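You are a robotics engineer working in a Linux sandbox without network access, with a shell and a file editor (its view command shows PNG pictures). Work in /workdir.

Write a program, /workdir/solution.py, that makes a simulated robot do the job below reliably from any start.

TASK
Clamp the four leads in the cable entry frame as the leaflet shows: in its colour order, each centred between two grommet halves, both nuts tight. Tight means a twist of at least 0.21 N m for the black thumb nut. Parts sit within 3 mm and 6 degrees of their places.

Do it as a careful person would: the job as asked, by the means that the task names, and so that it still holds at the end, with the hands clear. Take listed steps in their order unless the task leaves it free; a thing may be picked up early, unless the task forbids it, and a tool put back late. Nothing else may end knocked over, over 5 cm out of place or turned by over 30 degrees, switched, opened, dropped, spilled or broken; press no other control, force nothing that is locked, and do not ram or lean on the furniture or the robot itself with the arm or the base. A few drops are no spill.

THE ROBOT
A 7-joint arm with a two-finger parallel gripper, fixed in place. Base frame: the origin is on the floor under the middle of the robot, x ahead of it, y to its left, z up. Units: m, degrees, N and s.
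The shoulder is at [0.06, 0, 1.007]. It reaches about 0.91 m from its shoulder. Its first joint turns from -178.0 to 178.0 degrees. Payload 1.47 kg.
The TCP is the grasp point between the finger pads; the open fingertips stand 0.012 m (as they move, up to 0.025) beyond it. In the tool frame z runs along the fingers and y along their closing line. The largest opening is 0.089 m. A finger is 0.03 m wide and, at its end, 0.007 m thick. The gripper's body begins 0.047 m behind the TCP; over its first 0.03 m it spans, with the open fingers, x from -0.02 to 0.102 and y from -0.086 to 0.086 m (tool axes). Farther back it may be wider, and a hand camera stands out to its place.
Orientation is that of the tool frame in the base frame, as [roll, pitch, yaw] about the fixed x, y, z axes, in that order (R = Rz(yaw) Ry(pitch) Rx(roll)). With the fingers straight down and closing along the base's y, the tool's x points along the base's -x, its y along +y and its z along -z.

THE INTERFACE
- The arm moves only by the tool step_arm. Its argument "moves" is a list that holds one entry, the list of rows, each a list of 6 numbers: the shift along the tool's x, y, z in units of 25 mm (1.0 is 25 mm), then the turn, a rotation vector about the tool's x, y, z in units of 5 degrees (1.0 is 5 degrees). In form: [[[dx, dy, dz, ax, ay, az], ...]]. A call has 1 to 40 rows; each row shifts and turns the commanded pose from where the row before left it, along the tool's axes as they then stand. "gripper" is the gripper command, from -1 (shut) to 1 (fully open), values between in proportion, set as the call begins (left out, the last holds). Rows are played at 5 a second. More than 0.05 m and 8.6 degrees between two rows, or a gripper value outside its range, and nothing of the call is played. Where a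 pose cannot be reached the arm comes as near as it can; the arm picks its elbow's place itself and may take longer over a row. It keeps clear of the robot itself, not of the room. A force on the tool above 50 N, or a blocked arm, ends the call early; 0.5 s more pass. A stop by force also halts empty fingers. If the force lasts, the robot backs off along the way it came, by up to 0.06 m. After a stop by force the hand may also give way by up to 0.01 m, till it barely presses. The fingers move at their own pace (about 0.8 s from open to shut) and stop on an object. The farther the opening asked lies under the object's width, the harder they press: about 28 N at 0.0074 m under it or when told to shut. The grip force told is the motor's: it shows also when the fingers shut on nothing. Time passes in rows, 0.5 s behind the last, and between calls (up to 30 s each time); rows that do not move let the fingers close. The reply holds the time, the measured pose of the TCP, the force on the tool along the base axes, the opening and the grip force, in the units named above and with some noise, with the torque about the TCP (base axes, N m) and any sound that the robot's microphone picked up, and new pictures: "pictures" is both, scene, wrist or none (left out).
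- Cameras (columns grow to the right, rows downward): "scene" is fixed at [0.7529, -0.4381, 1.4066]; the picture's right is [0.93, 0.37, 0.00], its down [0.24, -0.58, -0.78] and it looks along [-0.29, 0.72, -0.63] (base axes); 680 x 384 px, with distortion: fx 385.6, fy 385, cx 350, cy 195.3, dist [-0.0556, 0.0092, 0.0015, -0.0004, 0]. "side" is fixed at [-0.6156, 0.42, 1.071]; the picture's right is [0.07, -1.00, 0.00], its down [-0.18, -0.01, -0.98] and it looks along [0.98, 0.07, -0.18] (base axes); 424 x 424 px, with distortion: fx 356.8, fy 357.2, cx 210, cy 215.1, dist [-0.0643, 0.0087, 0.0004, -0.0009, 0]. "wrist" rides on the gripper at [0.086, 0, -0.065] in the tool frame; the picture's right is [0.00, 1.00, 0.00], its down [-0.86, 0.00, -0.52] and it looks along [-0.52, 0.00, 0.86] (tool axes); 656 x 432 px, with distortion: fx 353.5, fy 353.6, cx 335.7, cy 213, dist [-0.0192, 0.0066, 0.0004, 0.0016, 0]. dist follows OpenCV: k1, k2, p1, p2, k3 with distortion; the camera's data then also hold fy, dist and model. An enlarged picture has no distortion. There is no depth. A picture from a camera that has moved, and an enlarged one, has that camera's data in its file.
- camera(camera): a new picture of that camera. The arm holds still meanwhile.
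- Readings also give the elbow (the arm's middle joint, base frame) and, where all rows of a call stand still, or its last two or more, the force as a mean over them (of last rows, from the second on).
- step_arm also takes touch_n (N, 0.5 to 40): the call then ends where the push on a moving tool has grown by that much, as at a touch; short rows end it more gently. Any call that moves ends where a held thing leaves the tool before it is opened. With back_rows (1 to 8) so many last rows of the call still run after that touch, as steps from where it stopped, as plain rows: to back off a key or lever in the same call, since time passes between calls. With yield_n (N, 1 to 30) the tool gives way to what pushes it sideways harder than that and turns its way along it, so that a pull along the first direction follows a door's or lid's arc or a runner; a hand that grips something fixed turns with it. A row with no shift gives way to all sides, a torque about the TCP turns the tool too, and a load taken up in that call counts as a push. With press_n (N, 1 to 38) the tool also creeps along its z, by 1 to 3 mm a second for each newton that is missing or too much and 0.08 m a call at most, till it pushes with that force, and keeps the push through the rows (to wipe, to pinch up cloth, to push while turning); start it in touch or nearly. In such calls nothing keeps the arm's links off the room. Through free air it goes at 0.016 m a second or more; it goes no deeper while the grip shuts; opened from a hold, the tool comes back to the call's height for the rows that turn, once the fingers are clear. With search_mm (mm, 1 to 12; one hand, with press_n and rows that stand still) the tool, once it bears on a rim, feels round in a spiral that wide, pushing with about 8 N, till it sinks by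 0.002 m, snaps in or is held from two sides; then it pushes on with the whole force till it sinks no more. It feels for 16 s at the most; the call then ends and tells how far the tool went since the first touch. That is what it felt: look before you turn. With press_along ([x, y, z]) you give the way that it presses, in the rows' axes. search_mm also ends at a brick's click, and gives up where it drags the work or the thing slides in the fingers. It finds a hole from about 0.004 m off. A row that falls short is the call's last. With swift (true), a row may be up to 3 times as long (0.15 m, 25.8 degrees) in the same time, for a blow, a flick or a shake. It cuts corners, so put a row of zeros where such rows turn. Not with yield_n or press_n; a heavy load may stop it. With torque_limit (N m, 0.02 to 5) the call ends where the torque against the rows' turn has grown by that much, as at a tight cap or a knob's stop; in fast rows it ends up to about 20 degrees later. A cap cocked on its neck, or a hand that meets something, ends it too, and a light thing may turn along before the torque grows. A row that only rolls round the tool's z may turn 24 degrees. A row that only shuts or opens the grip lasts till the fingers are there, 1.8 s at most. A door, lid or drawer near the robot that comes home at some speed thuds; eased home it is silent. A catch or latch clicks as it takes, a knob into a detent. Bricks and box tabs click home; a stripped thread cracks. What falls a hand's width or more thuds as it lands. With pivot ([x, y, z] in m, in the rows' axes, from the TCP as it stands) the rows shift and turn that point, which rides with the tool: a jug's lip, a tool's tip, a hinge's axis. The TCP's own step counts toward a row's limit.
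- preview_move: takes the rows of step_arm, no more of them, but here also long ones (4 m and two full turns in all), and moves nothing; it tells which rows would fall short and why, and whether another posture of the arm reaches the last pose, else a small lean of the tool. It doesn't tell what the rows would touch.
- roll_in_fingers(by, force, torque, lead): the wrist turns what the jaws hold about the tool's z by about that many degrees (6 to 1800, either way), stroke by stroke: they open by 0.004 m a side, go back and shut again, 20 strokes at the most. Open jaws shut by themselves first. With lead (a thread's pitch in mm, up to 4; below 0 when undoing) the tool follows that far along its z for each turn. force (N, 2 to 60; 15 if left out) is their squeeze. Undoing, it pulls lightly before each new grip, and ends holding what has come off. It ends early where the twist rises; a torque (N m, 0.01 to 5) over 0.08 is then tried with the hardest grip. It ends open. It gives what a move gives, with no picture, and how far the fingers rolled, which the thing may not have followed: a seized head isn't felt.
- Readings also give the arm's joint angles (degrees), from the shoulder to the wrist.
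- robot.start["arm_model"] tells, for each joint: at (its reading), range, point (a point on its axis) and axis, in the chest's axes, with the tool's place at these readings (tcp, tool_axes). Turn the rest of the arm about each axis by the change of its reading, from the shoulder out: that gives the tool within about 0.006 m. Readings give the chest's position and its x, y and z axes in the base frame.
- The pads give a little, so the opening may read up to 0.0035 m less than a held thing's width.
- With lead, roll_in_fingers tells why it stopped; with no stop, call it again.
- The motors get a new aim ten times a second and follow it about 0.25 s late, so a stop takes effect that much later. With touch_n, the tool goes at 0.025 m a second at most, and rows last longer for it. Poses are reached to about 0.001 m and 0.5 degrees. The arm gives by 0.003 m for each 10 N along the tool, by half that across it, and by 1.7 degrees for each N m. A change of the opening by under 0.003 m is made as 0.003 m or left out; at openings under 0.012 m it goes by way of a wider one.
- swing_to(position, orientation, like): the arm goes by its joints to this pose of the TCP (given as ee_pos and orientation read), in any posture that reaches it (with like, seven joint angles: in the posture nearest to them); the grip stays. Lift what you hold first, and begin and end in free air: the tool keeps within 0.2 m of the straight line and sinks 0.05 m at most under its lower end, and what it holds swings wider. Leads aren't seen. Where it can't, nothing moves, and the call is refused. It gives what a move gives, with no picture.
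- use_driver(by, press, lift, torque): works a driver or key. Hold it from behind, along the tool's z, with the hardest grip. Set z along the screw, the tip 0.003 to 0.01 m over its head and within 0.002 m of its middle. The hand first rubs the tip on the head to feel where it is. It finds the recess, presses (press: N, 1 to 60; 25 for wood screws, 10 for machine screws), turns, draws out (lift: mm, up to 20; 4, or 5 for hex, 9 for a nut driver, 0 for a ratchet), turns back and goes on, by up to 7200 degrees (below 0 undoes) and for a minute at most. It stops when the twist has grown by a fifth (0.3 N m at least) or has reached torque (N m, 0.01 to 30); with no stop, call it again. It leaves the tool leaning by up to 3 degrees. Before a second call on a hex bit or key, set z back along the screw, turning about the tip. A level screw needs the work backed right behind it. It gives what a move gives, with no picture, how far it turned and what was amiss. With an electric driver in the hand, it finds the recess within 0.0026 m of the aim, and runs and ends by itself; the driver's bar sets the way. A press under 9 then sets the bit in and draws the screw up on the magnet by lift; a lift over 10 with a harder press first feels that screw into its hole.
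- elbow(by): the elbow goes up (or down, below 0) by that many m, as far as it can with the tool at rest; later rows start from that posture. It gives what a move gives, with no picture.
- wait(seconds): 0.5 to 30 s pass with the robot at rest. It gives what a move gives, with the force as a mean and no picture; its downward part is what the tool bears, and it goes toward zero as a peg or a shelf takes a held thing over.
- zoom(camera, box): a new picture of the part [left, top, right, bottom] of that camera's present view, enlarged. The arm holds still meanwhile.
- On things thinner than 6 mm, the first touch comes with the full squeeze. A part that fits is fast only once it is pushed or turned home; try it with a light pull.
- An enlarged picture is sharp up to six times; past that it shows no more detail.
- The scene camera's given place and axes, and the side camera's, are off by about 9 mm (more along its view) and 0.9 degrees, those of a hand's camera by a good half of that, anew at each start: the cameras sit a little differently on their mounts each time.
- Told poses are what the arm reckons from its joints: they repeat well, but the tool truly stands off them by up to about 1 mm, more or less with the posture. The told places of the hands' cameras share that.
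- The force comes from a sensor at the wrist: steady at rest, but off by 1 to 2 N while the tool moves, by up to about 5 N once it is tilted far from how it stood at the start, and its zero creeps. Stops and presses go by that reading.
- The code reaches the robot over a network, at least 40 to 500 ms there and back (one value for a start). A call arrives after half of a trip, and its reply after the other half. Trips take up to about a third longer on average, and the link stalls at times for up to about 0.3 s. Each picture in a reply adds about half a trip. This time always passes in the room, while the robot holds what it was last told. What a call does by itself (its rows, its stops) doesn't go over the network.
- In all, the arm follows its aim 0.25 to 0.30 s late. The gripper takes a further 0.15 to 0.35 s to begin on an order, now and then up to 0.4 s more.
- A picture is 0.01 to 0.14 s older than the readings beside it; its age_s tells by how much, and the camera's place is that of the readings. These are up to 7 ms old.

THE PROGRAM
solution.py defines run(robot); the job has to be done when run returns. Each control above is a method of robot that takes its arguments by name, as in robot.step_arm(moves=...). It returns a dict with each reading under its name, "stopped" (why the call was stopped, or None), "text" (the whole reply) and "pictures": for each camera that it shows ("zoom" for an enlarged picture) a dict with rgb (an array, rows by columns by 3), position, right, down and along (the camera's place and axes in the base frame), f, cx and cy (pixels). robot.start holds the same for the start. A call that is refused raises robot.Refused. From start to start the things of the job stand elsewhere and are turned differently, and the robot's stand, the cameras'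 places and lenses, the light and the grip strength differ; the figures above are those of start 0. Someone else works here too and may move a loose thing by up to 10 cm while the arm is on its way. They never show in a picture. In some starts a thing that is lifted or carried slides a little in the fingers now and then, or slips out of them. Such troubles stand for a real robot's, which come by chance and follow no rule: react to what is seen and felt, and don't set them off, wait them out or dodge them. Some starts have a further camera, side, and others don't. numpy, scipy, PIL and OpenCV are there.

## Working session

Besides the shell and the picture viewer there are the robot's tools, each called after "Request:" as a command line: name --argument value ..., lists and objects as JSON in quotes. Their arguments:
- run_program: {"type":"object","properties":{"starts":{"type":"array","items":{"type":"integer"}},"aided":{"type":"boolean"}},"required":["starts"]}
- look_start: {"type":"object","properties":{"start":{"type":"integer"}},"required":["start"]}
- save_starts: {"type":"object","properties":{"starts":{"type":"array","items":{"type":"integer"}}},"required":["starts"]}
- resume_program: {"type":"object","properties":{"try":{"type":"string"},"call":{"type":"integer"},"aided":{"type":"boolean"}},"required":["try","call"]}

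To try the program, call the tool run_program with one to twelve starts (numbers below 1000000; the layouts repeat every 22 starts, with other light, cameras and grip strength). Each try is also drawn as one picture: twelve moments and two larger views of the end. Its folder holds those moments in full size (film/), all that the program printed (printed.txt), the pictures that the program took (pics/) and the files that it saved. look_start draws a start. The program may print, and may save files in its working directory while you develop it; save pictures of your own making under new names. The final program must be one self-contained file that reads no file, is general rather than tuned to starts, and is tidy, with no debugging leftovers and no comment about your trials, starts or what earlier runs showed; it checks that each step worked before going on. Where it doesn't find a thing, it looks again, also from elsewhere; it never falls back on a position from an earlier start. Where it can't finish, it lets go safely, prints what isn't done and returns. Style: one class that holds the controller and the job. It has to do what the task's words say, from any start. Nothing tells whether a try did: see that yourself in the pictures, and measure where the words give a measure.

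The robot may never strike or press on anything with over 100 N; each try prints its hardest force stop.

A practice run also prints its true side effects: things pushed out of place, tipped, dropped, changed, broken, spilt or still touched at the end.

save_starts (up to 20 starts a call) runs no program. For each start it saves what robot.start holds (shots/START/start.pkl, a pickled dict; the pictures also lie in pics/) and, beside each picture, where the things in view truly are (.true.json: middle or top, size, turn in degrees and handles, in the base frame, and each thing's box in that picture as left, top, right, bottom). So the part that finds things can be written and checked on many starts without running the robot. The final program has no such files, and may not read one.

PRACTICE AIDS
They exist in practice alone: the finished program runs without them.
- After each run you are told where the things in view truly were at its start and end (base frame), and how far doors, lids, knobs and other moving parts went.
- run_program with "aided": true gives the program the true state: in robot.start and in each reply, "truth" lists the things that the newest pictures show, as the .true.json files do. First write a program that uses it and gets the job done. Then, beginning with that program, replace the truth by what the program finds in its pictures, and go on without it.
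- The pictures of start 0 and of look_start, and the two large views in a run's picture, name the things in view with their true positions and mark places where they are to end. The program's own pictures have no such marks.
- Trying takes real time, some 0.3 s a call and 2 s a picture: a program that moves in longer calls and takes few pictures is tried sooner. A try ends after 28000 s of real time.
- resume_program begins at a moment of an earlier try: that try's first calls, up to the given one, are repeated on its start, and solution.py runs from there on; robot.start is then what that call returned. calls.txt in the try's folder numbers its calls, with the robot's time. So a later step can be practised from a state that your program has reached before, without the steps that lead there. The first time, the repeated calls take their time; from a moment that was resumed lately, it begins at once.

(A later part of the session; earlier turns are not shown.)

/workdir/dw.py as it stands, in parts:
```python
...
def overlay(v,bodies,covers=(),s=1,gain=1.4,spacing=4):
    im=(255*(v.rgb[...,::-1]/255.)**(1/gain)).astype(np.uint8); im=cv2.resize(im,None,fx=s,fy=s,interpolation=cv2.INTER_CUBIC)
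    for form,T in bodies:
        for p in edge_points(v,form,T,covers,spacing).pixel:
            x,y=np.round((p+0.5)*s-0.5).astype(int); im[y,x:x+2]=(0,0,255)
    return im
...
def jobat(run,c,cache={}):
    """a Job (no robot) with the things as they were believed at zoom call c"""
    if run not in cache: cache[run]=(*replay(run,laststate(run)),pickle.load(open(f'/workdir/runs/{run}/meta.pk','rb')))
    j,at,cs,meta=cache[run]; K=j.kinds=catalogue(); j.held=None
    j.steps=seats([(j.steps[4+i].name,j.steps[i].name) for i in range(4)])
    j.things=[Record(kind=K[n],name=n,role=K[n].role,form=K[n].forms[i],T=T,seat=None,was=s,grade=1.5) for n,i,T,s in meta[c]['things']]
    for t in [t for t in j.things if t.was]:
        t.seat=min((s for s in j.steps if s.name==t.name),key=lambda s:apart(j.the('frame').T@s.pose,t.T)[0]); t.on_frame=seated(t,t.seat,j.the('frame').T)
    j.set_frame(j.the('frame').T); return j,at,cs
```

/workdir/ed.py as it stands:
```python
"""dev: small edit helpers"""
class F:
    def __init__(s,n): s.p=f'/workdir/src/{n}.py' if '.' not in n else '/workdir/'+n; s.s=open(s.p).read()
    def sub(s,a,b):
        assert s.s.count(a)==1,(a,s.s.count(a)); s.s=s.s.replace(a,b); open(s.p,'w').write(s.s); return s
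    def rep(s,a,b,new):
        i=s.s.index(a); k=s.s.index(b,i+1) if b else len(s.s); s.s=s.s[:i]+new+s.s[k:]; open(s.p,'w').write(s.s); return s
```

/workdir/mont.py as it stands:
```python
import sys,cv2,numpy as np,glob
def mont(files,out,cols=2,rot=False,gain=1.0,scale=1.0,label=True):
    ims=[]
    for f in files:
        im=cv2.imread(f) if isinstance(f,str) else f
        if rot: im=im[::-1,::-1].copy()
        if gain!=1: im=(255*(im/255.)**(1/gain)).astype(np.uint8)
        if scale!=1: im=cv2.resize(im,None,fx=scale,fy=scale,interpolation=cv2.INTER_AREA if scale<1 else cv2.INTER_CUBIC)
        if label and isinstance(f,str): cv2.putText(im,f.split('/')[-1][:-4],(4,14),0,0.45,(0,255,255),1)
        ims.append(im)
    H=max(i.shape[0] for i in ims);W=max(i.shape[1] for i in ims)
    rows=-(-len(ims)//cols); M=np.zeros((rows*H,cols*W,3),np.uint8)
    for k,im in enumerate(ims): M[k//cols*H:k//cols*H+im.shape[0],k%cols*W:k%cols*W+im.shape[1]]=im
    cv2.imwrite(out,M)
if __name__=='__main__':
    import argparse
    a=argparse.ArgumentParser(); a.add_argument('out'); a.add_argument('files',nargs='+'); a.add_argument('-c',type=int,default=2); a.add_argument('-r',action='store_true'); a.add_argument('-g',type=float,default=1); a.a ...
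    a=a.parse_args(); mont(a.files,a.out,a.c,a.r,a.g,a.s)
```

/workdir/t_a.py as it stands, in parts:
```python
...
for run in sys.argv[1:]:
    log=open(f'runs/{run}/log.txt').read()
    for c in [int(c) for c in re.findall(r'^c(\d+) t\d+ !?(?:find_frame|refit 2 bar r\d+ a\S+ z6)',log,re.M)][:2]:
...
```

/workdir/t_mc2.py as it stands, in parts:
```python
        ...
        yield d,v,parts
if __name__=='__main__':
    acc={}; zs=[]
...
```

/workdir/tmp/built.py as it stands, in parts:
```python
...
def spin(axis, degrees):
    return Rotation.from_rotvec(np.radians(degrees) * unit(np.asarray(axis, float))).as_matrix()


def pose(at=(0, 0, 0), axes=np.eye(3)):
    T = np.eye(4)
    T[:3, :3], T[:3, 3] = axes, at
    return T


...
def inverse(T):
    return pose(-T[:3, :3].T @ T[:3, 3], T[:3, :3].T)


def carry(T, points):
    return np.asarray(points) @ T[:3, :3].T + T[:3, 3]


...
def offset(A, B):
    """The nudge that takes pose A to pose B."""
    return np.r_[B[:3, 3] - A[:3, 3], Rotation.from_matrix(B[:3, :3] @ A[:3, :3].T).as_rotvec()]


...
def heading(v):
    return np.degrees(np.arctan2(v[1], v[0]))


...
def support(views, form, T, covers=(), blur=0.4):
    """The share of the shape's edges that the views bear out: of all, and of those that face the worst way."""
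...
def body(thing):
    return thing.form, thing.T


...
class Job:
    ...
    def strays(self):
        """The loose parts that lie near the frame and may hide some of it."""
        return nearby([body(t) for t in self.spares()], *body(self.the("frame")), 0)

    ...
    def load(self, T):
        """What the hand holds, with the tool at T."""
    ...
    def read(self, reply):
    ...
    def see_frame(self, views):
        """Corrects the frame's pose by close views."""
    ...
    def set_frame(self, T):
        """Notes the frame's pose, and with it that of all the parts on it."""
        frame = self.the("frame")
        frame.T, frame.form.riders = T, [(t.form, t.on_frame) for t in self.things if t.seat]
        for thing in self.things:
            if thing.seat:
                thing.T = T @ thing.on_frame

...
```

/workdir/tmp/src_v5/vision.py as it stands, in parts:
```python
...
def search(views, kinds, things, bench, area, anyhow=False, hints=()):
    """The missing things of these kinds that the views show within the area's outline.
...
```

Request:
run_program --starts '[132,136,151,133,135,137,139,144,146,147,148,149]'

```text
start 132: the program ran to its end; ended at 1584 s after 801 calls; force stops 0; side effects: none; picture: runs/045_start132/film.png
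truly, at the start (base frame, m): 
truly, at the end (base frame, m): cable entry frame middle [0.486, 0.47, 0.782], turned 76.0 degrees; orange sample lead middle [0.469, 0.401, 0.777], turned -104.0 degrees; blue grommet half middle [0.491, 0.494, 0.769], turned -103.0 degrees; blue grommet half middle [0.491, 0.494, 0.787], turned 76.0 degrees; yellow sample lead middle [0.479, 0.447, 0.777], turned -103.0 degrees; black grommet half middle [0.48, 0.447, 0.769], turned -103.0 degrees; black grommet half middle [0.503, 0.54, 0.787], turned 77.0 degrees; green sample lead middle [0.491, 0.494, 0.777], turned -103.0 degrees; blue grommet half middle [0.469, 0.401, 0.769], turned -104.0 degrees; blue grommet half middle [0.468, 0.4, 0.787], turned 76.0 degrees; white sample lead middle [0.502, 0.54, 0.777], turned -103.0 degrees; black grommet half middle [0.503, 0.54, 0.769], turned -103.0 degrees; black grommet half middle [0.48, 0.447, 0.787], turned 77.0 degrees; clamp bar middle [0.486, 0.471, 0.802], turned -104.0 degrees; brass washer middle [0.462, 0.372, 0.81], turned 90.0 degrees; brass washer middle [0.509, 0.568, 0.81], turned 91.0 degrees
Done.
fitted 17 tight 3 calls 801 t 1583.9 real 1659 cpu 129 troubles 0

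start 136: the program ran to its end; ended at 1617 s after 976 calls; force stops 0; side effects: none; picture: runs/045_start136/film.png
truly, at the start (base frame, m): 
truly, at the end (base frame, m): cable entry frame middle [0.468, 0.472, 0.782], turned 58.0 degrees; orange sample lead middle [0.431, 0.411, 0.777], turned -122.0 degrees; blue grommet half middle [0.481, 0.492, 0.769], turned -123.0 degrees; blue grommet half middle [0.481, 0.492, 0.787], turned 57.0 degrees; yellow sample lead middle [0.456, 0.452, 0.777], turned -122.0 degrees; black grommet half middle [0.456, 0.452, 0.769], turned -122.0 degrees; black grommet half middle [0.507, 0.533, 0.787], turned 58.0 degrees; green sample lead middle [0.481, 0.492, 0.777], turned -123.0 degrees; blue grommet half middle [0.431, 0.411, 0.769], turned -122.0 degrees; blue grommet half middle [0.43, 0.411, 0.787], turned 58.0 degrees; white sample lead middle [0.507, 0.533, 0.777], turned -122.0 degrees; black grommet half middle [0.507, 0.533, 0.769], turned -122.0 degrees; black grommet half middle [0.456, 0.452, 0.787], turned 58.0 degrees; clamp bar middle [0.469, 0.473, 0.802], turned 58.0 degrees; brass washer middle [0.345, 0.24, 0.741], turned 28.0 degrees; brass washer middle [0.723, 0.207, 0.756], turned -135.0 degrees
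ABORT
fitted 13 tight 0 calls 976 t 1616.9 real 1435 cpu 182 troubles 5

start 151: the program ran to its end; ended at 1741 s after 887 calls; force stops 0; side effects: none; picture: runs/045_start151/film.png
truly, at the start (base frame, m): 
truly, at the end (base frame, m): cable entry frame middle [0.489, 0.09, 0.782], turned 2.0 degrees; orange sample lead middle [0.418, 0.088, 0.777], turned -178.0 degrees; blue grommet half middle [0.418, 0.088, 0.769], turned 2.0 degrees; blue grommet half middle [0.514, 0.091, 0.787], turned 2.0 degrees; yellow sample lead middle [0.466, 0.09, 0.777], turned 2.0 degrees; black grommet half middle [0.466, 0.089, 0.769], turned 2.0 degrees; black grommet half middle [0.561, 0.093, 0.787], turned 2.0 degrees; green sample lead middle [0.514, 0.092, 0.777], turned -178.0 degrees; blue grommet half middle [0.514, 0.091, 0.769], turned -178.0 degrees; blue grommet half middle [0.418, 0.087, 0.787], turned 2.0 degrees; white sample lead middle [0.561, 0.093, 0.777], turned -178.0 degrees; black grommet half middle [0.561, 0.094, 0.769], turned -178.0 degrees; black grommet half middle [0.466, 0.089, 0.787], turned 2.0 degrees; clamp bar middle [0.489, 0.09, 0.802], turned -178.0 degrees; brass washer middle [0.59, 0.094, 0.81], turned 17.0 degrees; black thumb nut middle [0.389, 0.086, 0.818], turned 49.0 degrees
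Done.
fitted 17 tight 3 calls 887 t 1740.7 real 1720 cpu 137 troubles 1

start 133: the program ran to its end; ended at 1609 s after 774 calls; force stops 0; side effects: none; picture: runs/045_start133/film.png
truly, at the start (base frame, m): 
truly, at the end (base frame, m): cable entry frame middle [0.486, 0.33, 0.782], turned -93.0 degrees; orange sample lead middle [0.49, 0.402, 0.777], turned -93.0 degrees; blue grommet half middle [0.491, 0.402, 0.769], turned 87.0 degrees; blue grommet half middle [0.485, 0.306, 0.787], turned 87.0 degrees; yellow sample lead middle [0.488, 0.354, 0.777], turned -93.0 degrees; black grommet half middle [0.488, 0.354, 0.769], turned 87.0 degrees; black grommet half middle [0.482, 0.258, 0.787], turned 86.0 degrees; green sample lead middle [0.485, 0.306, 0.777], turned -94.0 degrees; blue grommet half middle [0.485, 0.306, 0.769], turned 86.0 degrees; blue grommet half middle [0.491, 0.402, 0.787], turned 87.0 degrees; white sample lead middle [0.481, 0.258, 0.777], turned -93.0 degrees; black grommet half middle [0.482, 0.258, 0.769], turned -93.0 degrees; black grommet half middle [0.488, 0.353, 0.787], turned 87.0 degrees; clamp bar middle [0.486, 0.329, 0.802], turned 87.0 degrees; brass washer middle [0.492, 0.431, 0.81], turned 87.0 degrees; brass washer middle [0.481, 0.229, 0.81], turned 131.0 degrees
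Done.
fitted 17 tight 3 calls 774 t 1608.5 real 1616 cpu 116 troubles 1

start 135: the program ran to its end; ended at 1477 s after 727 calls; force stops 0; side effects: none; picture: runs/045_start135/film.png
truly, at the start (base frame, m): 
truly, at the end (base frame, m): cable entry frame middle [0.476, -0.064, 0.782], turned 85.0 degrees; orange sample lead middle [0.47, -0.136, 0.777], turned -95.0 degrees; blue grommet half middle [0.471, -0.136, 0.769], turned 85.0 degrees; blue grommet half middle [0.478, -0.04, 0.787], turned -94.0 degrees; yellow sample lead middle [0.474, -0.088, 0.777], turned -95.0 degrees; black grommet half middle [0.474, -0.088, 0.769], turned -95.0 degrees; black grommet half middle [0.482, 0.008, 0.787], turned 85.0 degrees; green sample lead middle [0.477, -0.04, 0.777], turned -94.0 degrees; blue grommet half middle [0.478, -0.04, 0.769], turned 86.0 degrees; blue grommet half middle [0.47, -0.136, 0.787], turned -95.0 degrees; white sample lead middle [0.481, 0.008, 0.777], turned -94.0 degrees; black grommet half middle [0.482, 0.008, 0.769], turned 86.0 degrees; black grommet half middle [0.474, -0.088, 0.787], turned -95.0 degrees; clamp bar middle [0.476, -0.064, 0.802], turned 85.0 degrees; brass washer middle [0.468, -0.165, 0.81], turned 12.0 degrees; brass washer middle [0.484, 0.036, 0.81], turned 11.0 degrees
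Done.
fitted 17 tight 3 calls 727 t 1476.7 real 1502 cpu 113 troubles 0

start 137: the program ran to its end; ended at 2120 s after 1159 calls; force stops 0; side effects: none; picture: runs/045_start137/film.png
truly, at the start (base frame, m): 
truly, at the end (base frame, m): cable entry frame middle [0.372, 0.445, 0.782], turned -52.0 degrees; orange sample lead middle [0.328, 0.502, 0.777], turned -51.0 degrees; blue grommet half middle [0.328, 0.501, 0.769], turned -51.0 degrees; blue grommet half middle [0.387, 0.426, 0.787], turned 129.0 degrees; yellow sample lead middle [0.358, 0.464, 0.777], turned -52.0 degrees; black grommet half middle [0.357, 0.464, 0.769], turned 128.0 degrees; black grommet half middle [0.417, 0.389, 0.787], turned 128.0 degrees; green sample lead middle [0.388, 0.427, 0.777], turned -51.0 degrees; blue grommet half middle [0.387, 0.427, 0.769], turned 129.0 degrees; blue grommet half middle [0.328, 0.502, 0.787], turned 128.0 degrees; white sample lead middle [0.417, 0.389, 0.777], turned -52.0 degrees; black grommet half middle [0.417, 0.389, 0.769], turned 128.0 degrees; black grommet half middle [0.357, 0.464, 0.787], turned 128.0 degrees; clamp bar middle [0.372, 0.445, 0.802], turned 128.0 degrees; brass washer middle [0.31, 0.525, 0.81], turned 114.0 degrees; brass washer middle [0.434, 0.366, 0.81], turned 156.0 degrees
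Done.
fitted 17 tight 3 calls 1159 t 2120.0 real 2180 cpu 153 troubles 3

start 139: the program ran to its end; ended at 2222 s after 1042 calls; force stops 0; side effects: none; picture: runs/045_start139/film.png
truly, at the start (base frame, m): 
truly, at the end (base frame, m): cable entry frame middle [0.466, 0.047, 0.782], turned 20.0 degrees; orange sample lead middle [0.399, 0.022, 0.777], turned -160.0 degrees; blue grommet half middle [0.399, 0.023, 0.769], turned 20.0 degrees; blue grommet half middle [0.488, 0.055, 0.787], turned 20.0 degrees; yellow sample lead middle [0.444, 0.039, 0.777], turned -160.0 degrees; black grommet half middle [0.444, 0.039, 0.769], turned 20.0 degrees; black grommet half middle [0.534, 0.071, 0.787], turned 20.0 degrees; green sample lead middle [0.489, 0.055, 0.777], turned -161.0 degrees; blue grommet half middle [0.489, 0.055, 0.769], turned -161.0 degrees; blue grommet half middle [0.399, 0.023, 0.787], turned 20.0 degrees; white sample lead middle [0.534, 0.072, 0.777], turned -160.0 degrees; black grommet half middle [0.534, 0.071, 0.769], turned -160.0 degrees; black grommet half middle [0.444, 0.039, 0.787], turned 20.0 degrees; clamp bar middle [0.466, 0.047, 0.802], turned 20.0 degrees; brass washer middle [0.371, 0.012, 0.81], turned -1.0 degrees; brass washer middle [0.561, 0.081, 0.81], turned 175.0 degrees
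Done.
fitted 17 tight 3 calls 1042 t 2221.6 real 2241 cpu 119 troubles 0

start 144: the program ran to its end; ended at 1589 s after 894 calls; force stops 0; side effects: none; picture: runs/045_start144/film.png
truly, at the start (base frame, m): 
truly, at the end (base frame, m): cable entry frame middle [0.303, 0.436, 0.782], turned -42.0 degrees; orange sample lead middle [0.25, 0.484, 0.777], turned -42.0 degrees; blue grommet half middle [0.321, 0.42, 0.769], turned 138.0 degrees; blue grommet half middle [0.322, 0.42, 0.787], turned 138.0 degrees; yellow sample lead middle [0.285, 0.451, 0.777], turned -42.0 degrees; black grommet half middle [0.286, 0.452, 0.769], turned 138.0 degrees; black grommet half middle [0.357, 0.388, 0.787], turned 138.0 degrees; green sample lead middle [0.322, 0.42, 0.777], turned 138.0 degrees; blue grommet half middle [0.25, 0.485, 0.769], turned 138.0 degrees; blue grommet half middle [0.25, 0.485, 0.787], turned 138.0 degrees; white sample lead middle [0.356, 0.388, 0.777], turned -42.0 degrees; black grommet half middle [0.357, 0.388, 0.769], turned 138.0 degrees; black grommet half middle [0.285, 0.452, 0.787], turned 138.0 degrees; clamp bar middle [0.303, 0.437, 0.802], turned -42.0 degrees; brass washer middle [0.229, 0.503, 0.81], turned 109.0 degrees; black thumb nut middle [0.228, 0.504, 0.818], turned 73.0 degrees
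Done.
fitted 17 tight 3 calls 894 t 1588.6 real 1707 cpu 138 troubles 3

start 146: the program ran to its end; ended at 1739 s after 824 calls; force stops 0; side effects: none; picture: runs/045_start146/film.png
truly, at the start (base frame, m): 
truly, at the end (base frame, m): cable entry frame middle [0.493, -0.037, 0.782], turned -102.0 degrees; orange sample lead middle [0.509, 0.033, 0.777], turned -102.0 degrees; blue grommet half middle [0.508, 0.033, 0.769], turned 78.0 degrees; blue grommet half middle [0.489, -0.061, 0.787], turned 78.0 degrees; yellow sample lead middle [0.499, -0.015, 0.777], turned -102.0 degrees; black grommet half middle [0.499, -0.015, 0.769], turned 78.0 degrees; black grommet half middle [0.478, -0.108, 0.787], turned -102.0 degrees; green sample lead middle [0.488, -0.061, 0.777], turned 78.0 degrees; blue grommet half middle [0.488, -0.061, 0.769], turned 78.0 degrees; blue grommet half middle [0.509, 0.033, 0.787], turned 78.0 degrees; white sample lead middle [0.478, -0.108, 0.777], turned -102.0 degrees; black grommet half middle [0.478, -0.108, 0.769], turned -102.0 degrees; black grommet half middle [0.499, -0.014, 0.787], turned 78.0 degrees; clamp bar middle [0.494, -0.037, 0.802], turned 78.0 degrees; brass washer middle [0.515, 0.061, 0.81], turned 3.0 degrees; black thumb nut middle [0.515, 0.061, 0.818], turned 149.0 degrees
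Done.
fitted 17 tight 3 calls 824 t 1738.6 real 1652 cpu 112 troubles 0

start 147: the program ran to its end; ended at 1513 s after 799 calls; force stops 0; side effects: none; picture: runs/045_start147/film.png
truly, at the start (base frame, m): 
truly, at the end (base frame, m): cable entry frame middle [0.466, 0.336, 0.782], turned -83.0 degrees; orange sample lead middle [0.457, 0.408, 0.777], turned -83.0 degrees; blue grommet half middle [0.457, 0.408, 0.769], turned -83.0 degrees; blue grommet half middle [0.469, 0.312, 0.787], turned 98.0 degrees; yellow sample lead middle [0.463, 0.36, 0.777], turned -83.0 degrees; black grommet half middle [0.463, 0.36, 0.769], turned -83.0 degrees; black grommet half middle [0.475, 0.264, 0.787], turned 97.0 degrees; green sample lead middle [0.469, 0.312, 0.777], turned -83.0 degrees; blue grommet half middle [0.469, 0.312, 0.769], turned 97.0 degrees; blue grommet half middle [0.457, 0.408, 0.787], turned 98.0 degrees; white sample lead middle [0.475, 0.264, 0.777], turned -83.0 degrees; black grommet half middle [0.476, 0.264, 0.769], turned -83.0 degrees; black grommet half middle [0.463, 0.36, 0.787], turned 97.0 degrees; clamp bar middle [0.467, 0.336, 0.802], turned 98.0 degrees; brass washer middle [0.479, 0.236, 0.81], turned 126.0 degrees; black thumb nut middle [0.454, 0.436, 0.818], turned -68.0 degrees
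Done.
fitted 17 tight 3 calls 799 t 1512.5 real 1544 cpu 115 troubles 0

start 148: the program ran to its end; ended at 1843 s after 965 calls; force stops 0; side effects: none; picture: runs/045_start148/film.png
truly, at the start (base frame, m): 
truly, at the end (base frame, m): cable entry frame middle [0.418, 0.36, 0.782], turned 37.0 degrees; orange sample lead middle [0.36, 0.317, 0.777], turned 37.0 degrees; blue grommet half middle [0.36, 0.317, 0.769], turned -143.0 degrees; blue grommet half middle [0.437, 0.375, 0.787], turned 37.0 degrees; yellow sample lead middle [0.399, 0.346, 0.777], turned -68.0 degrees; black grommet half middle [0.399, 0.346, 0.769], turned -143.0 degrees; black grommet half middle [0.476, 0.404, 0.787], turned 37.0 degrees; green sample lead middle [0.437, 0.375, 0.777], turned -143.0 degrees; blue grommet half middle [0.437, 0.375, 0.769], turned 37.0 degrees; blue grommet half middle [0.361, 0.317, 0.787], turned 38.0 degrees; white sample lead middle [0.476, 0.403, 0.777], turned 37.0 degrees; black grommet half middle [0.476, 0.404, 0.769], turned -143.0 degrees; black grommet half middle [0.398, 0.346, 0.787], turned 37.0 degrees; clamp bar middle [0.418, 0.361, 0.802], turned -143.0 degrees; black thumb nut middle [0.337, 0.3, 0.818], turned -46.0 degrees; black thumb nut middle [0.499, 0.421, 0.818], turned -35.0 degrees
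Done.
fitted 17 tight 3 calls 964 t 1842.5 real 1826 cpu 138 troubles 3

start 149: the program ran to its end; ended at 1648 s after 796 calls; force stops 0; side effects: none; picture: runs/045_start149/film.png
truly, at the start (base frame, m): 
truly, at the end (base frame, m): cable entry frame middle [0.501, -0.111, 0.782], turned -100.0 degrees; orange sample lead middle [0.512, -0.04, 0.777], turned -100.0 degrees; blue grommet half middle [0.513, -0.04, 0.769], turned -100.0 degrees; blue grommet half middle [0.497, -0.135, 0.787], turned -100.0 degrees; yellow sample lead middle [0.504, -0.087, 0.777], turned -99.0 degrees; black grommet half middle [0.505, -0.087, 0.769], turned -99.0 degrees; black grommet half middle [0.488, -0.182, 0.787], turned -100.0 degrees; green sample lead middle [0.497, -0.135, 0.777], turned -100.0 degrees; blue grommet half middle [0.497, -0.135, 0.769], turned -100.0 degrees; blue grommet half middle [0.513, -0.041, 0.787], turned 80.0 degrees; white sample lead middle [0.487, -0.182, 0.777], turned -100.0 degrees; black grommet half middle [0.488, -0.182, 0.769], turned 80.0 degrees; black grommet half middle [0.505, -0.087, 0.787], turned -100.0 degrees; clamp bar middle [0.501, -0.111, 0.802], turned 80.0 degrees; brass washer middle [0.518, -0.012, 0.81], turned 125.0 degrees; brass washer middle [0.483, -0.211, 0.81], turned -25.0 degrees
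Done.
fitted 17 tight 3 calls 796 t 1647.3 real 1631 cpu 123 troubles 2
```

```bash
cd /workdir; ./lg 045 140 | grep -v -E "SEAT|bench 0.7.* missing \[\] weak \[\]"
```

```text
== 045_start132
c217 centre
c273 plan green lead 0.2s lean 14/16 extra 12 cost 51 pinch 0 at [ 0.  -7.7 -7.5]
c345 load lead 1.25 0.19 -1.75 -0.06 0.42 0.08 s0.65 w0.56 gap 15.7
c505 centre
c528 draw_out
c528 drag
c571 centre
c588 centre
c704 plan nut 1.2s lean 15/16 extra 12 cost 63 pinch 0 at [-6.7  3.8 -0.5]
== 045_start133
c284 centre
c517 centre
c534 TROUBLE see_frame the frame is not where it was
c589 perch
== 045_start135
c115 load half 0.51 0.01 5.37 0.02 0.05 -0.04 s0.62 w0.59 gap 32.8
c471 refit 2 bar r64 a-30 z12.1 t30 g1.01 d 0.77 0.13 3.15 0.25 25.95 -0.16
c471 draw_out
c471 drag
c521 perch
== 045_start136
c61 bench 0.7375 facing 41 missing [] weak [('washer', 1.17)]
c272 centre
c309 load lead 1.24 0.03 -1.92 -0.23 0.27 -0.10 s0.66 w0.54 gap 15.7
c318 centre
c367 centre
c412 centre
c613 plan bar 0.5s lean 8/8 extra 12 cost 48 pinch 0 at [36.   0.  -1.5]
c639 centre
c656 centre
c670 frame d 5.42 4.16 1.30 -0.01 0.00 -1.87 z 0.95 s0.57 w0.55
c677 frame d -5.40 -4.31 -1.02 0.00 -0.02 1.88 z -0.07 s0.68 w0.52
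c683 perch
c683 plan washer 4.0s lean 0/0 extra 12 cost 80 pinch 1 at [-6.1 -3.5 -1.3]
c776 centre
c793 frame d 6.50 3.52 0.17 -0.01 0.02 -1.76 z 0.55 s0.61 w0.60
c800 frame d 7.20 -3.85 -0.71 0.01 0.02 1.81 z -0.16 s0.51 w0.51
c800 draw_out
c809 TROUBLE move stopped in row 3: the force on the tool changed by as much as was asked
c818 TROUBLE find_frame the frame is not to be seen
c825 TROUBLE find_frame the frame is not to be seen
c832 find_frame d -13.34 1.06 0.46 0.03 -0.02 0.13
c832 put_away
c867 TROUBLE pick the washer is not where it was
c928 refit failed 2 washer r52 a47 z69.6 t0 g0.54 d 0.00 0.00 0.00 0.00 0.00 0.00
c934 found ['washer r38 a40 z8.6 t0 g1.52'] missing []
c934 TROUBLE inspect the washer is not where it was
c937 survey 11
c970 found [] missing []
== 045_start137
c186 load half -0.46 -0.02 5.64 -0.01 0.58 0.00 s0.58 w0.55 gap 32.6
c242 centre
c279 load lead 0.76 0.03 3.21 -0.01 -3.73 0.01 s0.64 w0.53 gap 15.6
c290 centre
c360 load lead 1.56 -0.31 -2.63 0.05 0.56 -0.36 s0.64 w0.51 gap 15.6
c372 centre
c570 found ['bar r59 a31 z11.7 t0 g1.62'] missing []
c687 load washer -1.69 0.09 1.37 -0.18 -1.37 0.07 s0.73 w0.65 gap 20.7
c690 load washer 5.21 0.00 -7.37 -0.21 -5.46 0.08 s0.55 w0.42 gap 20.7
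c704 load washer -3.64 0.13 1.10 3.34 3.52 -1.24 s0.51 w0.32 gap 19.7
c725 TROUBLE see_load the washer has shifted in the hand
c733 put_away
c745 perch
c796 load washer -1.91 0.04 1.51 0.87 -0.71 -0.09 s0.72 w0.67 gap 19.0
c831 frame d 0.07 1.00 2.40 0.04 0.10 0.13 z 0.79 s0.66 w0.64
c863 TROUBLE insert the washer does not go in
c871 put_away
c883 perch
c934 load washer -1.46 0.02 1.80 0.09 -0.33 0.06 s0.72 w0.67 gap 20.7
== 045_start139
c282 centre
c331 centre
c403 load lead 2.02 -0.20 -1.93 -0.04 0.24 -0.19 s0.67 w0.55 gap 15.6
c412 centre
c758 frame d -1.32 -0.68 -2.81 -0.24 0.03 -0.03 z -3.21 s0.74 w0.61
c767 frame d 1.39 0.69 3.11 0.23 -0.09 0.07 z -0.11 s0.73 w0.64
c767 refit 1 washer r31 a2 z68.2 t9 g-0.01 d 0.55 0.58 2.16 -1.08 8.55 -0.03
c780 perch
c866 frame d -2.04 -0.36 -3.47 -0.10 0.04 -0.08 z -3.52 s0.72 w0.56
c903 frame d 0.89 0.34 3.09 0.08 -0.02 0.13 z -0.34 s0.73 w0.59
== 045_start144
c141 TROUBLE pick the blue half is not where it was
c158 refit failed 2 blue half r58 a-2 z8.8 t0 g0.04 d 0.00 0.00 0.00 0.00 0.00 0.00
c164 found ['blue half r64 a-1 z8.3 t1 g1.59'] missing []
c164 TROUBLE inspect the blue half is not where it was
c274 found ['orange lead r61 a83 z24.9 t0 g1.57'] missing []
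c311 centre
c579 load bar -0.33 0.04 5.76 -0.62 5.29 -0.07 s0.65 w0.55 gap 30.0
c597 perch
c735 frame d -0.47 1.37 2.23 0.11 0.14 -0.05 z 1.02 s0.71 w0.68
== 045_start146
c246 centre
c295 centre
c540 load bar -0.19 -0.07 2.17 0.86 0.65 0.20 s0.68 w0.57 gap 29.9
c601 perch
== 045_start147
c350 centre
c525 plan bar 0.7s lean 19/24 extra 12 cost 74 pinch 0 at [-31.8   0.    0.1]
c592 perch
== 045_start148
c72 TROUBLE pick the blue half is not where it was
c89 refit failed 2 blue half r60 a31 z9.7 t0 g0.07 d 0.00 0.00 0.00 0.00 0.00 0.00
c95 found ['blue half r51 a30 z9.6 t1 g1.61'] missing []
c95 TROUBLE inspect the blue half is not where it was
c205 load half -2.31 -0.07 3.04 0.19 -0.10 0.11 s0.65 w0.62 gap 32.8
c578 load half -0.47 -0.07 2.11 0.41 -0.38 0.28 s0.59 w0.56 gap 32.8
c608 plan bar 0.3s lean 24/24 extra 12 cost 78 pinch 0 at [19.8  0.   2.1]
c618 REFUSED swing_to it found no way there; nothing moved {'position': [0.4628530048390843, 0.3517404591156495, 0.8820756617532344], 'orien
c622 load bar 0.04 0.01 -2.01 0.31 -0.11 -0.10 s0.70 w0.59 gap 30.0
c658 frame d -1.67 0.09 -3.02 -0.08 -0.00 -0.07 z -3.00 s0.67 w0.65
c672 frame d 2.12 2.63 2.23 0.10 0.08 1.61 z -0.77 s0.59 w0.58
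c703 perch
c764 frame d -0.73 -3.39 0.11 -0.04 -0.08 -1.66 z 0.16 s0.65 w0.56
c803 found ['nut r63 a13 z14.7 t1 g1.59'] missing []
c831 frame d 0.26 2.75 -0.26 -0.05 0.03 1.48 z -0.09 s0.65 w0.63
c867 frame d -0.42 -2.74 0.26 -0.06 -0.03 -1.43 z -0.10 s0.71 w0.69
c873 plan nut 1.9s lean 24/24 extra 12 cost 60 pinch 0 at [-5.8 -5.8 -0.7]
== 045_start149
c72 TROUBLE pick the blue half is not where it was
c89 refit failed 2 blue half r33 a-16 z8.7 t0 g0.00 d 0.00 0.00 0.00 0.00 0.00 0.00
c95 found ['blue half r35 a-31 z9.0 t1 g1.58'] missing []
c95 TROUBLE inspect the blue half is not where it was
c260 cleared away
c331 plan green lead 0.1s lean 16/16 extra 12 cost 47 pinch 0 at [  0.  -67.7  -2.5]
c353 centre
c572 perch
== 045_start151
c233 centre
c268 cleared away
c300 centre
c369 load lead 1.39 -0.34 -2.28 0.09 0.94 -0.30 s0.67 w0.55 gap 15.6
c558 centre
c589 TROUBLE pick the bar is not well in the hand
c594 survey 3
c627 found [] missing []
c665 centre
```

View /workdir/runs/045_start148/film.png

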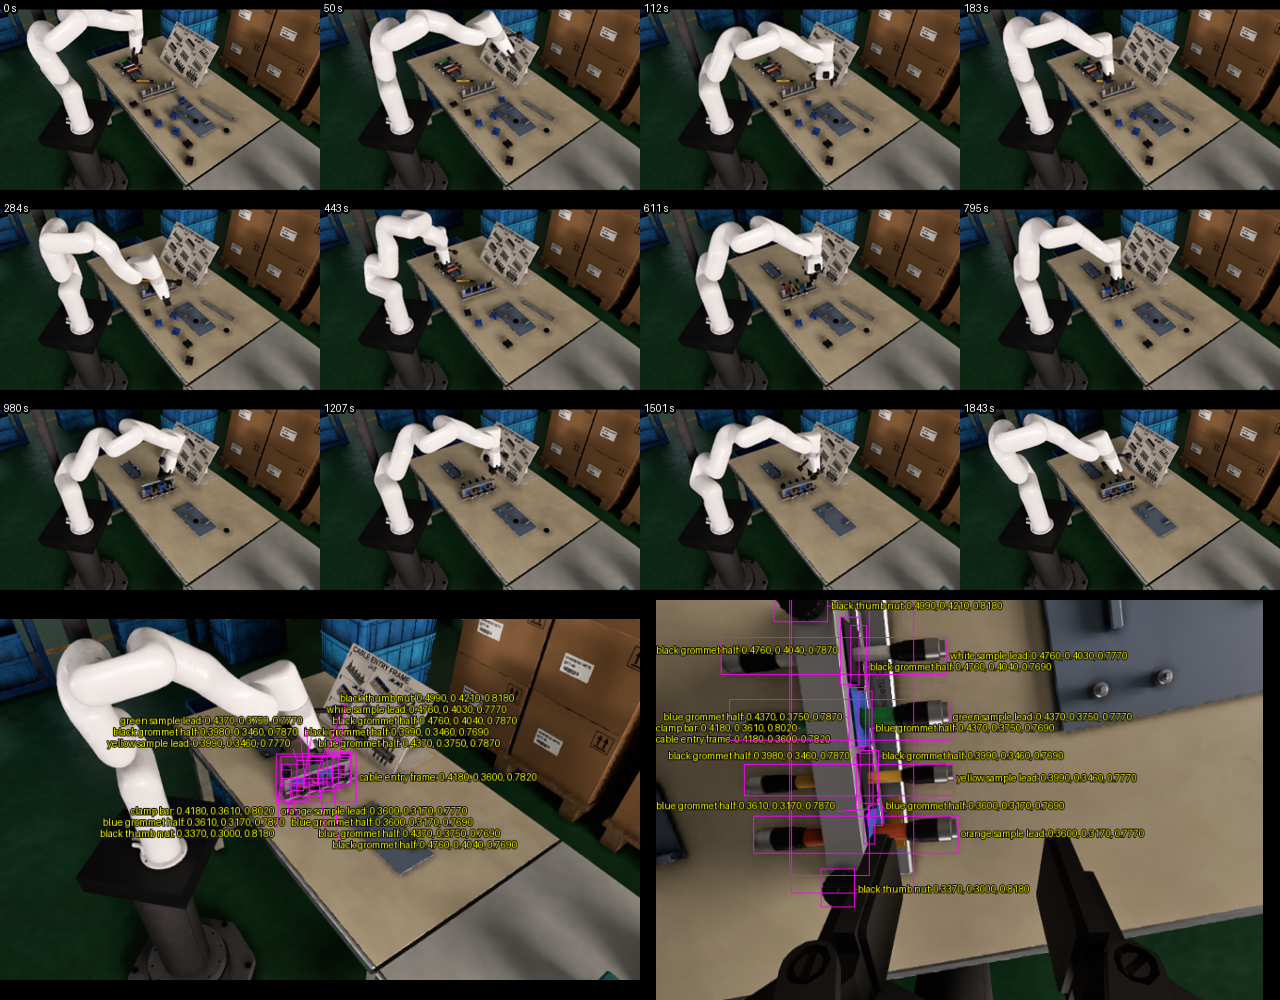

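```bash
cd /workdir; sed -n '/^c66[0-9]/,/^c835/p' runs/045_start136/log.txt | grep -v -E "reseat|after grip" | cut -c1-150; cat > tmp/a.py <<'E'
from dw import *
ims=[]
j,at,cs=jobat('045_start136',670)
meta=pickle.load(open('runs/045_start136/meta.pk','rb'))
for c in (670,677,793,800):
    nxt=cs[cs.index(c)+1]
    j,at,cs=jobat('045_start136',nxt); v=at(c)
    ims.append(overlay(v,[body(j.the('frame'))],gain=1.6))
cv2.imwrite('tmp/a.jpg',np.vstack([np.hstack(ims[:2]),np.hstack(ims[2:])]))
E
./py tmp/a.py
```

```text
c666 t1073 release at [24.6 -0.7 36.8] F [ 0.2  0.5 -0. ] M [-49. -24. -20.]
c670 t1077 !frame d 5.42 4.16 1.30 -0.01 0.00 -1.87 z 0.95 s0.57 w0.55
c670 t1077 refit 1 green lead r65 a49 z34.9 t1 g1.52 d -0.32 -0.24 -1.51 0.43 0.67 -0.15
c677 t1088 !frame d -5.40 -4.31 -1.02 0.00 -0.02 1.88 z -0.07 s0.68 w0.52
c677 t1088 refit 2 rack r63 a69 z-2.0 t0 g1.31 d -1.61 -1.83 -0.07 -0.00 -0.02 1.04
c677 t1088 refit 2 green lead r65 a49 z37.7 t0 g1.56 d 0.61 -0.49 2.73 -0.64 -1.00 -0.07
c677 t1088 SEAT 6 green lead 0.25 -1.36 0.73 -0.09 0.00 -0.74
c683 t1097 refit 2 tray r74 a16 z-0.4 t0 g1.48 d -0.31 0.20 0.20 -0.00 0.08 -0.24
c683 t1097 refit 2 washer r69 a22 z7.1 t0 g1.49 d -0.72 -0.15 -1.47 0.00 0.00 0.00
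c683 t1097 plan washer 0.2s lean 0/0 extra 12 cost 30 pinch 1 at [ 0.   0.  -1.3]
c683 t1097 !perch
c683 t1097 plan washer 4.6s None
c683 t1097 plan washer 4.3s None
c683 t1097 !plan washer 4.0s lean 0/0 extra 12 cost 80 pinch 1 at [-6.1 -3.5 -1.3]
c700 t1139 picked d 0.13 -0.39 -0.22 -0.05 0.07 0.00 gap 19.1
c703 t1146 release at [ -30.  -332.4   16.2] F [-0.3 -0.3 -0.1] M [ 63. -78.   2.]
c705 t1149 !recover 4
c710 t1157 review 4
c716 t1165 find_frame d 0.20 -0.24 -0.05 0.01 0.01 -0.01
c716 t1165 refit 2 white lead r70 a50 z37.7 t0 g1.40 d -0.03 0.06 0.78 -0.09 -0.14 0.01
c716 t1165 refit 2 orange lead r55 a48 z37.4 t0 g1.47 d 0.24 0.52 0.48 -0.08 -0.12 -0.14
c716 t1165 refit 2 yellow lead r60 a48 z37.8 t0 g1.56 d 0.31 0.59 0.95 -0.10 -0.16 -0.04
c716 t1165 refit 2 green lead r65 a49 z37.6 t0 g1.51 d 0.12 0.27 0.74 -0.12 -0.19 -0.70
c722 t1178 refit 2 tray r74 a16 z0.0 t0 g1.51 d 0.61 0.21 0.44 -0.09 -0.03 -0.02
c722 t1178 refit 2 washer r73 a22 z15.0 t0 g1.42 d -0.55 0.46 -0.96 0.00 0.00 0.00
c722 t1178 plan washer 0.3s lean 8/8 extra 12 cost 21 pinch 0 at [ 2.8  2.8 -6.1]
c731 t1200 picked d -0.18 -0.46 -0.36 -0.11 0.14 0.00 gap 20.9
c735 t1206 load washer -0.62 0.00 0.93 0.01 -0.84 -0.00 s0.72 w0.66 gap 20.9
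c735 t1206 frame d -0.40 0.52 0.24 0.01 -0.01 -0.02 z 0.12 s0.71 w0.58
c738 t1210 load washer -0.21 -0.04 0.26 0.13 0.42 0.03 s0.72 w0.66 gap 20.9
c738 t1210 frame d -0.07 0.37 0.08 -0.04 0.01 0.03 z 0.20 s0.75 w0.65
c743 t1219 STOP step_arm stopped in row 3: touch
c743 t1219    at [-100.9   -0.5   84.4] F [-0.7 -0.4 -0.3] M [ 68. -70. -10.]
c748 t1226 STOP step_arm stopped in row 3: touch
c748 t1226    at [-101.4    0.5   84.1] F [0.1 0.3 0.4] M [-38.  16. -10.]
c752 t1230 load washer -0.07 0.00 0.00 0.07 -1.49 -0.05 s0.72 w0.67 gap 20.9
c752 t1230 frame d -0.05 0.06 0.03 0.02 -0.01 0.00 z 0.24 s0.75 w0.65
c757 t1238 STOP step_arm stopped in row 3: touch
c757 t1238    at [-101.4   -0.2   83.5] F [-0.3  0.1  0.1] M [-18. -39.   0.]
c762 t1246 STOP step_arm stopped in row 3: touch
c762 t1246    at [-101.     0.3   83.7] F [-0.1  0.3  0.1] M [-27.  32.   0.]
c767 t1254 STOP step_arm stopped in row 3: touch
c767 t1254    at [-100.9    0.2   84. ] F [-0.2  0.1  0.3] M [ 1. 10. 10.]
c772 t1262 release at [-102.2    0.2   77.5] F [0.2 0.6 0.4] M [-100.   32.   20.]
c776 t1266 frame d -0.06 -0.08 0.14 0.02 -0.00 -0.06 z 0.37 s0.74 w0.66
c776 t1266 refit 1 washer r52 a47 z69.7 t0 g1.55 d -0.26 0.01 0.21 -0.01 0.02 -0.00
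c776 t1266 SEAT 13 washer -0.07 0.23 0.07 -0.01 0.02 -0.00
c776 t1266 !centre
c789 t1289 release at [23.8 -1.  37. ] F [-0.1 -0.6  0. ] M [14. -9.  4.]
c793 t1293 !frame d 6.50 3.52 0.17 -0.01 0.02 -1.76 z 0.55 s0.61 w0.60
c793 t1293 refit 1 green lead r65 a49 z35.5 t1 g1.52 d -0.82 1.07 -1.88 0.40 0.63 -0.08
c800 t1304 !frame d 7.20 -3.85 -0.71 0.01 0.02 1.81 z -0.16 s0.51 w0.51
c800 t1304 refit failed 2 rack r63 a69 z-2.0 t0 g0.00 d 0.00 0.00 0.00 0.00 0.00 0.00
c800 t1304 refit 2 green lead r65 a49 z37.5 t0 g1.48 d 0.27 -0.29 2.00 -0.49 -0.76 -0.11
c800 t1304 !lay_ready
c800 t1304 plan bar 0.0s None
c800 t1304 plan bar 0.0s None
c800 t1304 plan bar 0.0s None
c800 t1304 plan bar 0.0s None
c800 t1304 plan green lead 0.0s None
c800 t1304 plan green lead 0.0s None
c800 t1304 plan green lead 0.0s None
c800 t1304 plan green lead 0.0s None
c800 t1304 !draw_out
c809 t1321 STOP step_arm stopped in row 3: touch
c809 t1321    at [ 2.2  1.9 61.9] F [-0.7 -1.   0.2] M [ 9. 25. 50.]
c809 t1321 !TROUBLE move stopped in row 3: the force on the tool changed by as much as was asked
c809 t1321 !recover 2
c812 t1326 review 2
c816 t1330 !SOUND ['heard: thud']
c818 t1332 !TROUBLE find_frame the frame is not to be seen
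c818 t1332 !recover 3
c819 t1334 review 3
c825 t1340 !TROUBLE find_frame the frame is not to be seen
c825 t1340 !recover 4
c826 t1344 review 4
c832 t1351 !find_frame d -13.34 1.06 0.46 0.03 -0.02 0.13
c832 t1351 refit 2 white lead r70 a50 z37.2 t0 g1.31 d -0.12 -0.04 -0.06 -0.21 -0.34 -0.11
c832 t1351 refit 2 orange lead r55 a48 z36.6 t0 g1.50 d 0.41 0.19 -0.76 -0.06 -0.10 -0.04
c832 t1351 refit 2 yellow lead r60 a49 z37.7 t0 g1.52 d 0.44 0.48 0.35 -0.14 -0.22 -0.05
c832 t1351 refit 2 blue half r65 a49 z49.7 t177 g1.60 d -0.05 -0.15 2.37 -0.34 -2.55 -0.38
c832 t1351 refit 2 blue half r55 a48 z54.0 t177 g1.59 d -0.50 1.75 6.70 0.25 -2.72 0.72
c832 t1351 refit 2 black half r70 a50 z47.0 t178 g1.49 d 0.31 0.04 -0.35 0.43 -2.00 0.23
c832 t1351 refit 2 black half r60 a49 z47.7 t179 g1.43 d 0.54 0.13 0.40 0.68 -0.75 0.36
c832 t1351 !put_away
c835 t1375 release at [-192.5 -268.6    6.6] F [0.7 0.2 0.7] M [-39. 147. -10.]
```

View /workdir/tmp/a.jpg

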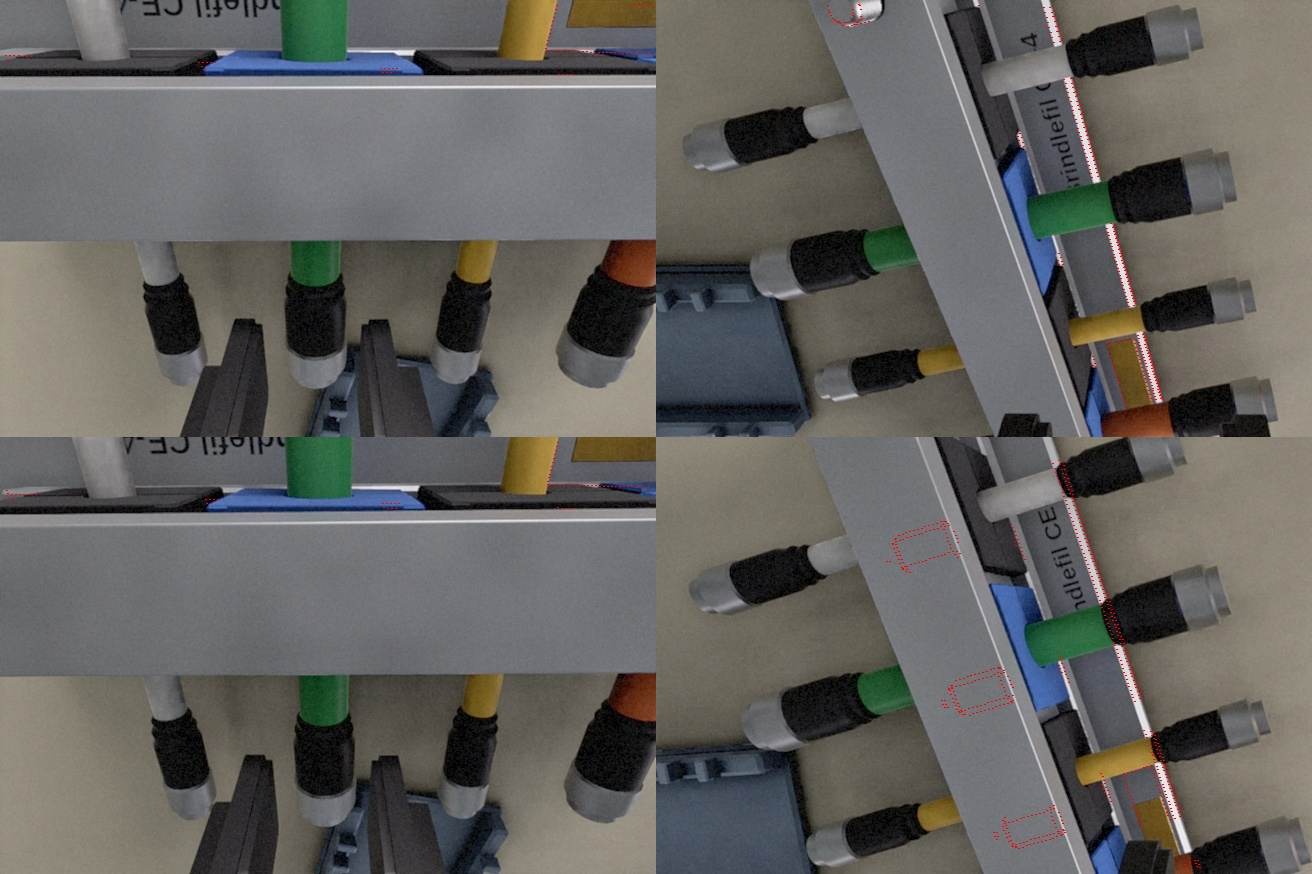

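```bash
cd /workdir; cat > tmp/e.py <<'E'
from ed import F
F('geo').sub('''def depths(eye''','''def assembled(form):
    """One shape of a shape and all that sits on it."""
    solids, edges = list(form.solids), [form.edges]
    for other, T in form.riders:
        R, e = T[:3, :3].T, other.edges
        solids += [Record(planes=s.planes @ inverse(T), middle=carry(T, s.middle), radius=s.radius) for s in other.solids]
        edges.append(np.c_[carry(T, e[:, 0:3]), carry(T, e[:, 3:6]), e[:, 6:9] @ R, e[:, 9:12] @ R, e[:, 12]])
    return Record(solids=solids, edges=np.vstack(edges), riders=[])


def depths(eye''')
F('job').rep("    def see_frame(self, views):","    def find_frame",'''    def see_frame(self, views):
        """Corrects the frame's pose by close views: first with all that sits on it, then finely by its own edges."""
        frame, covers = self.the("frame"), self.strays()
        whole, level = assembled(frame.form), pose((*frame.T[:2, 3], self.bench), spin(Z, heading(frame.T[:3, 0])))
        fits = []
        for shift in (None, 0, 8, -8, 16, -16):
            T = level if shift is None else fit(views, whole, level @ pose(shift * MM * X),
                                                (6, 6, 0.02, 0.01, 0.01, 3), (6, 5, 4, 3, 2), covers)
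            T = fit(views, whole, T, (3, 3, 0.3, 0.05, 0.05, 2), FINER[:6], covers)
            fits.append((support(views, whole, T, covers)[1] - 0.02 * abs(T[2, 3] - self.bench) / MM, T))
            quality, T = max(fits, key=lambda result: result[0])
            if shift is not None and quality > 0.4:
                break
        if quality < 0.3:
            raise RuntimeError("the frame is not where it was")
        self.set_frame(fit(views, frame.form, T, (0.3, 0.3, 0.3, 0.05, 0.05, 0.2), FINER[3:], covers))

''')
E
./py tmp/e.py; cat > t_sf.py <<'E'
"""replays see_frame on the saved views; prints change against the pose believed before and the one logged"""
from dw import *
import dw,re,multiprocessing as mp
def one(run):
    L=open(f'runs/{run}/log.txt').read().split('\n'); out=[]
    meta=pickle.load(open(f'runs/{run}/meta.pk','rb'))
    for i,l in enumerate(L):
        if re.search(r' !?frame d ',l) or 'TROUBLE see_frame' in l:
            c=int(l.split()[0][1:])
            if c not in meta: continue
            j,at,cs=jobat(run,c); k=cs.index(c)
            two=any('refit 2' in x and x.startswith(f'c{c} ') for x in L[i-3:i+4])
            vs=[at(x) for x in cs[k-two:k+1]]
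            if meta[c]['held']:
                n,P=meta[cs[k+1]]['held'] or meta[c]['held']; t=min([t for t in j.things if t.name==n and not t.seat],key=lambda t:0)
                for v in vs: v.covers+=[(t.form,v.tool@P)]
            F=j.the('frame'); b=F.T; t0=time.time()
            try: j.see_frame(vs); ok=1
            except RuntimeError: ok=0
            dt=time.time()-t0
            old=[T for n,_,T,s in meta[cs[min(k+1,len(cs)-1)]]['things'] if n=='frame'][0]
            f=lambda A,B:np.r_[b[:3,:3].T@offset(A,B)[:3]/MM,np.degrees(offset(A,B)[5])]
            out.append((run,c,len(F.form.riders),ok,support(vs,assembled(F.form),F.T,j.strays())[1],support(vs,*body(F),j.strays())[1],f(b,F.T),f(b,old),dt,meta[c]['held'] and meta[c]['held'][0]))
    return out
if __name__=='__main__':
    runs=[d.split('/')[1] for a in sys.argv[1:] for d in sorted(glob.glob(f'runs/{a}*'))]
    with mp.Pool(min(12,os.cpu_count())) as p: R=sum(p.map(one,runs),[])
    pickle.dump(R,open('tmp/sf.pk','wb'))
    print(len(R),'time',np.mean([r[8] for r in R]).round(2),'quality pct',np.percentile([r[4] for r in R],[0,1,5,50]).round(2))
    D=np.array([r[6]-r[7] for r in R]); print('new-old rms',np.sqrt((D**2).mean(0)).round(2),'median abs',np.median(abs(D),0).round(2))
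    for r in R:
        if not r[3] or np.abs(r[6]-r[7])[:2].max()>1 or r[4]<.36: print(r[0],r[1],r[2],r[3],'%.2f %.2f'%r[4:6],r[6].round(1),r[7].round(1),r[9])
E
nproc; time ./py t_sf.py 045
```

```text
2
781 time 0.45 quality pct [0.38 0.46 0.5  0.6 ]
new-old rms [0.59 0.33 0.35 0.15] median abs [0.04 0.02 0.06 0.01]
045_start132 588 12 1 0.48 0.39 [ 0.  -0.1  0.   0.3] [ 0.5  1.  -0.3 -0.3] None
045_start132 605 12 1 0.45 0.47 [-0.6 -0.5  0.4  0.4] [-0.   0.5 -0.4 -0.2] None
045_start133 634 14 1 0.65 0.72 [-0.  -0.3  0.   0.2] [ 0.1 -1.3 -0.1  0.8] washer
045_start136 670 12 1 0.57 0.54 [-0.2 -0.  -0.1 -0.1] [ 5.4  4.2  1.3 -1.9] None
045_start136 793 13 1 0.56 0.50 [ 0.2 -0.6 -0.8  0. ] [ 6.5  3.5  0.2 -1.8] None
045_start136 800 13 1 0.52 0.47 [-6.  -4.3 -0.8  1.8] [ 7.2 -3.9 -0.7  1.8] None
045_start137 810 14 1 0.46 0.64 [-0.1  0.2 -0.5 -0.1] [ 0.1 -1.1 -2.2 -0.1] washer
045_start139 758 13 1 0.65 0.63 [ 0.2 -0.5  0.3 -0. ] [-1.3 -0.7 -2.8 -0. ] washer
045_start139 866 15 1 0.60 0.58 [-0.1 -0.1  0.2 -0. ] [-2.  -0.4 -3.5 -0.1] nut
045_start139 880 15 1 0.61 0.58 [1.8 0.1 3.5 0. ] [-0.1 -0.1  0.1  0. ] nut
045_start148 658 13 1 0.66 0.68 [ 0.2 -0.1  0.1 -0. ] [-1.7  0.1 -3.  -0.1] washer
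045_start148 672 13 1 0.62 0.63 [ 1.9 -0.4  3.2  0.1] [2.1 2.6 2.2 1.6] washer
045_start148 696 13 1 0.63 0.70 [-0.5 -2.9  1.  -1.6] [0.3 0.2 0.8 0. ] None
045_start148 831 15 1 0.62 0.68 [-0.3 -0.1  0.  -0. ] [ 0.3  2.7 -0.3  1.5] nut
045_start148 843 15 1 0.63 0.67 [-0.6 -2.8 -0.1 -1.5] [ 0.2 -0.  -0.3 -0. ] nut
real	7m24.289s
user	14m25.525s
sys	0m4.365s
```

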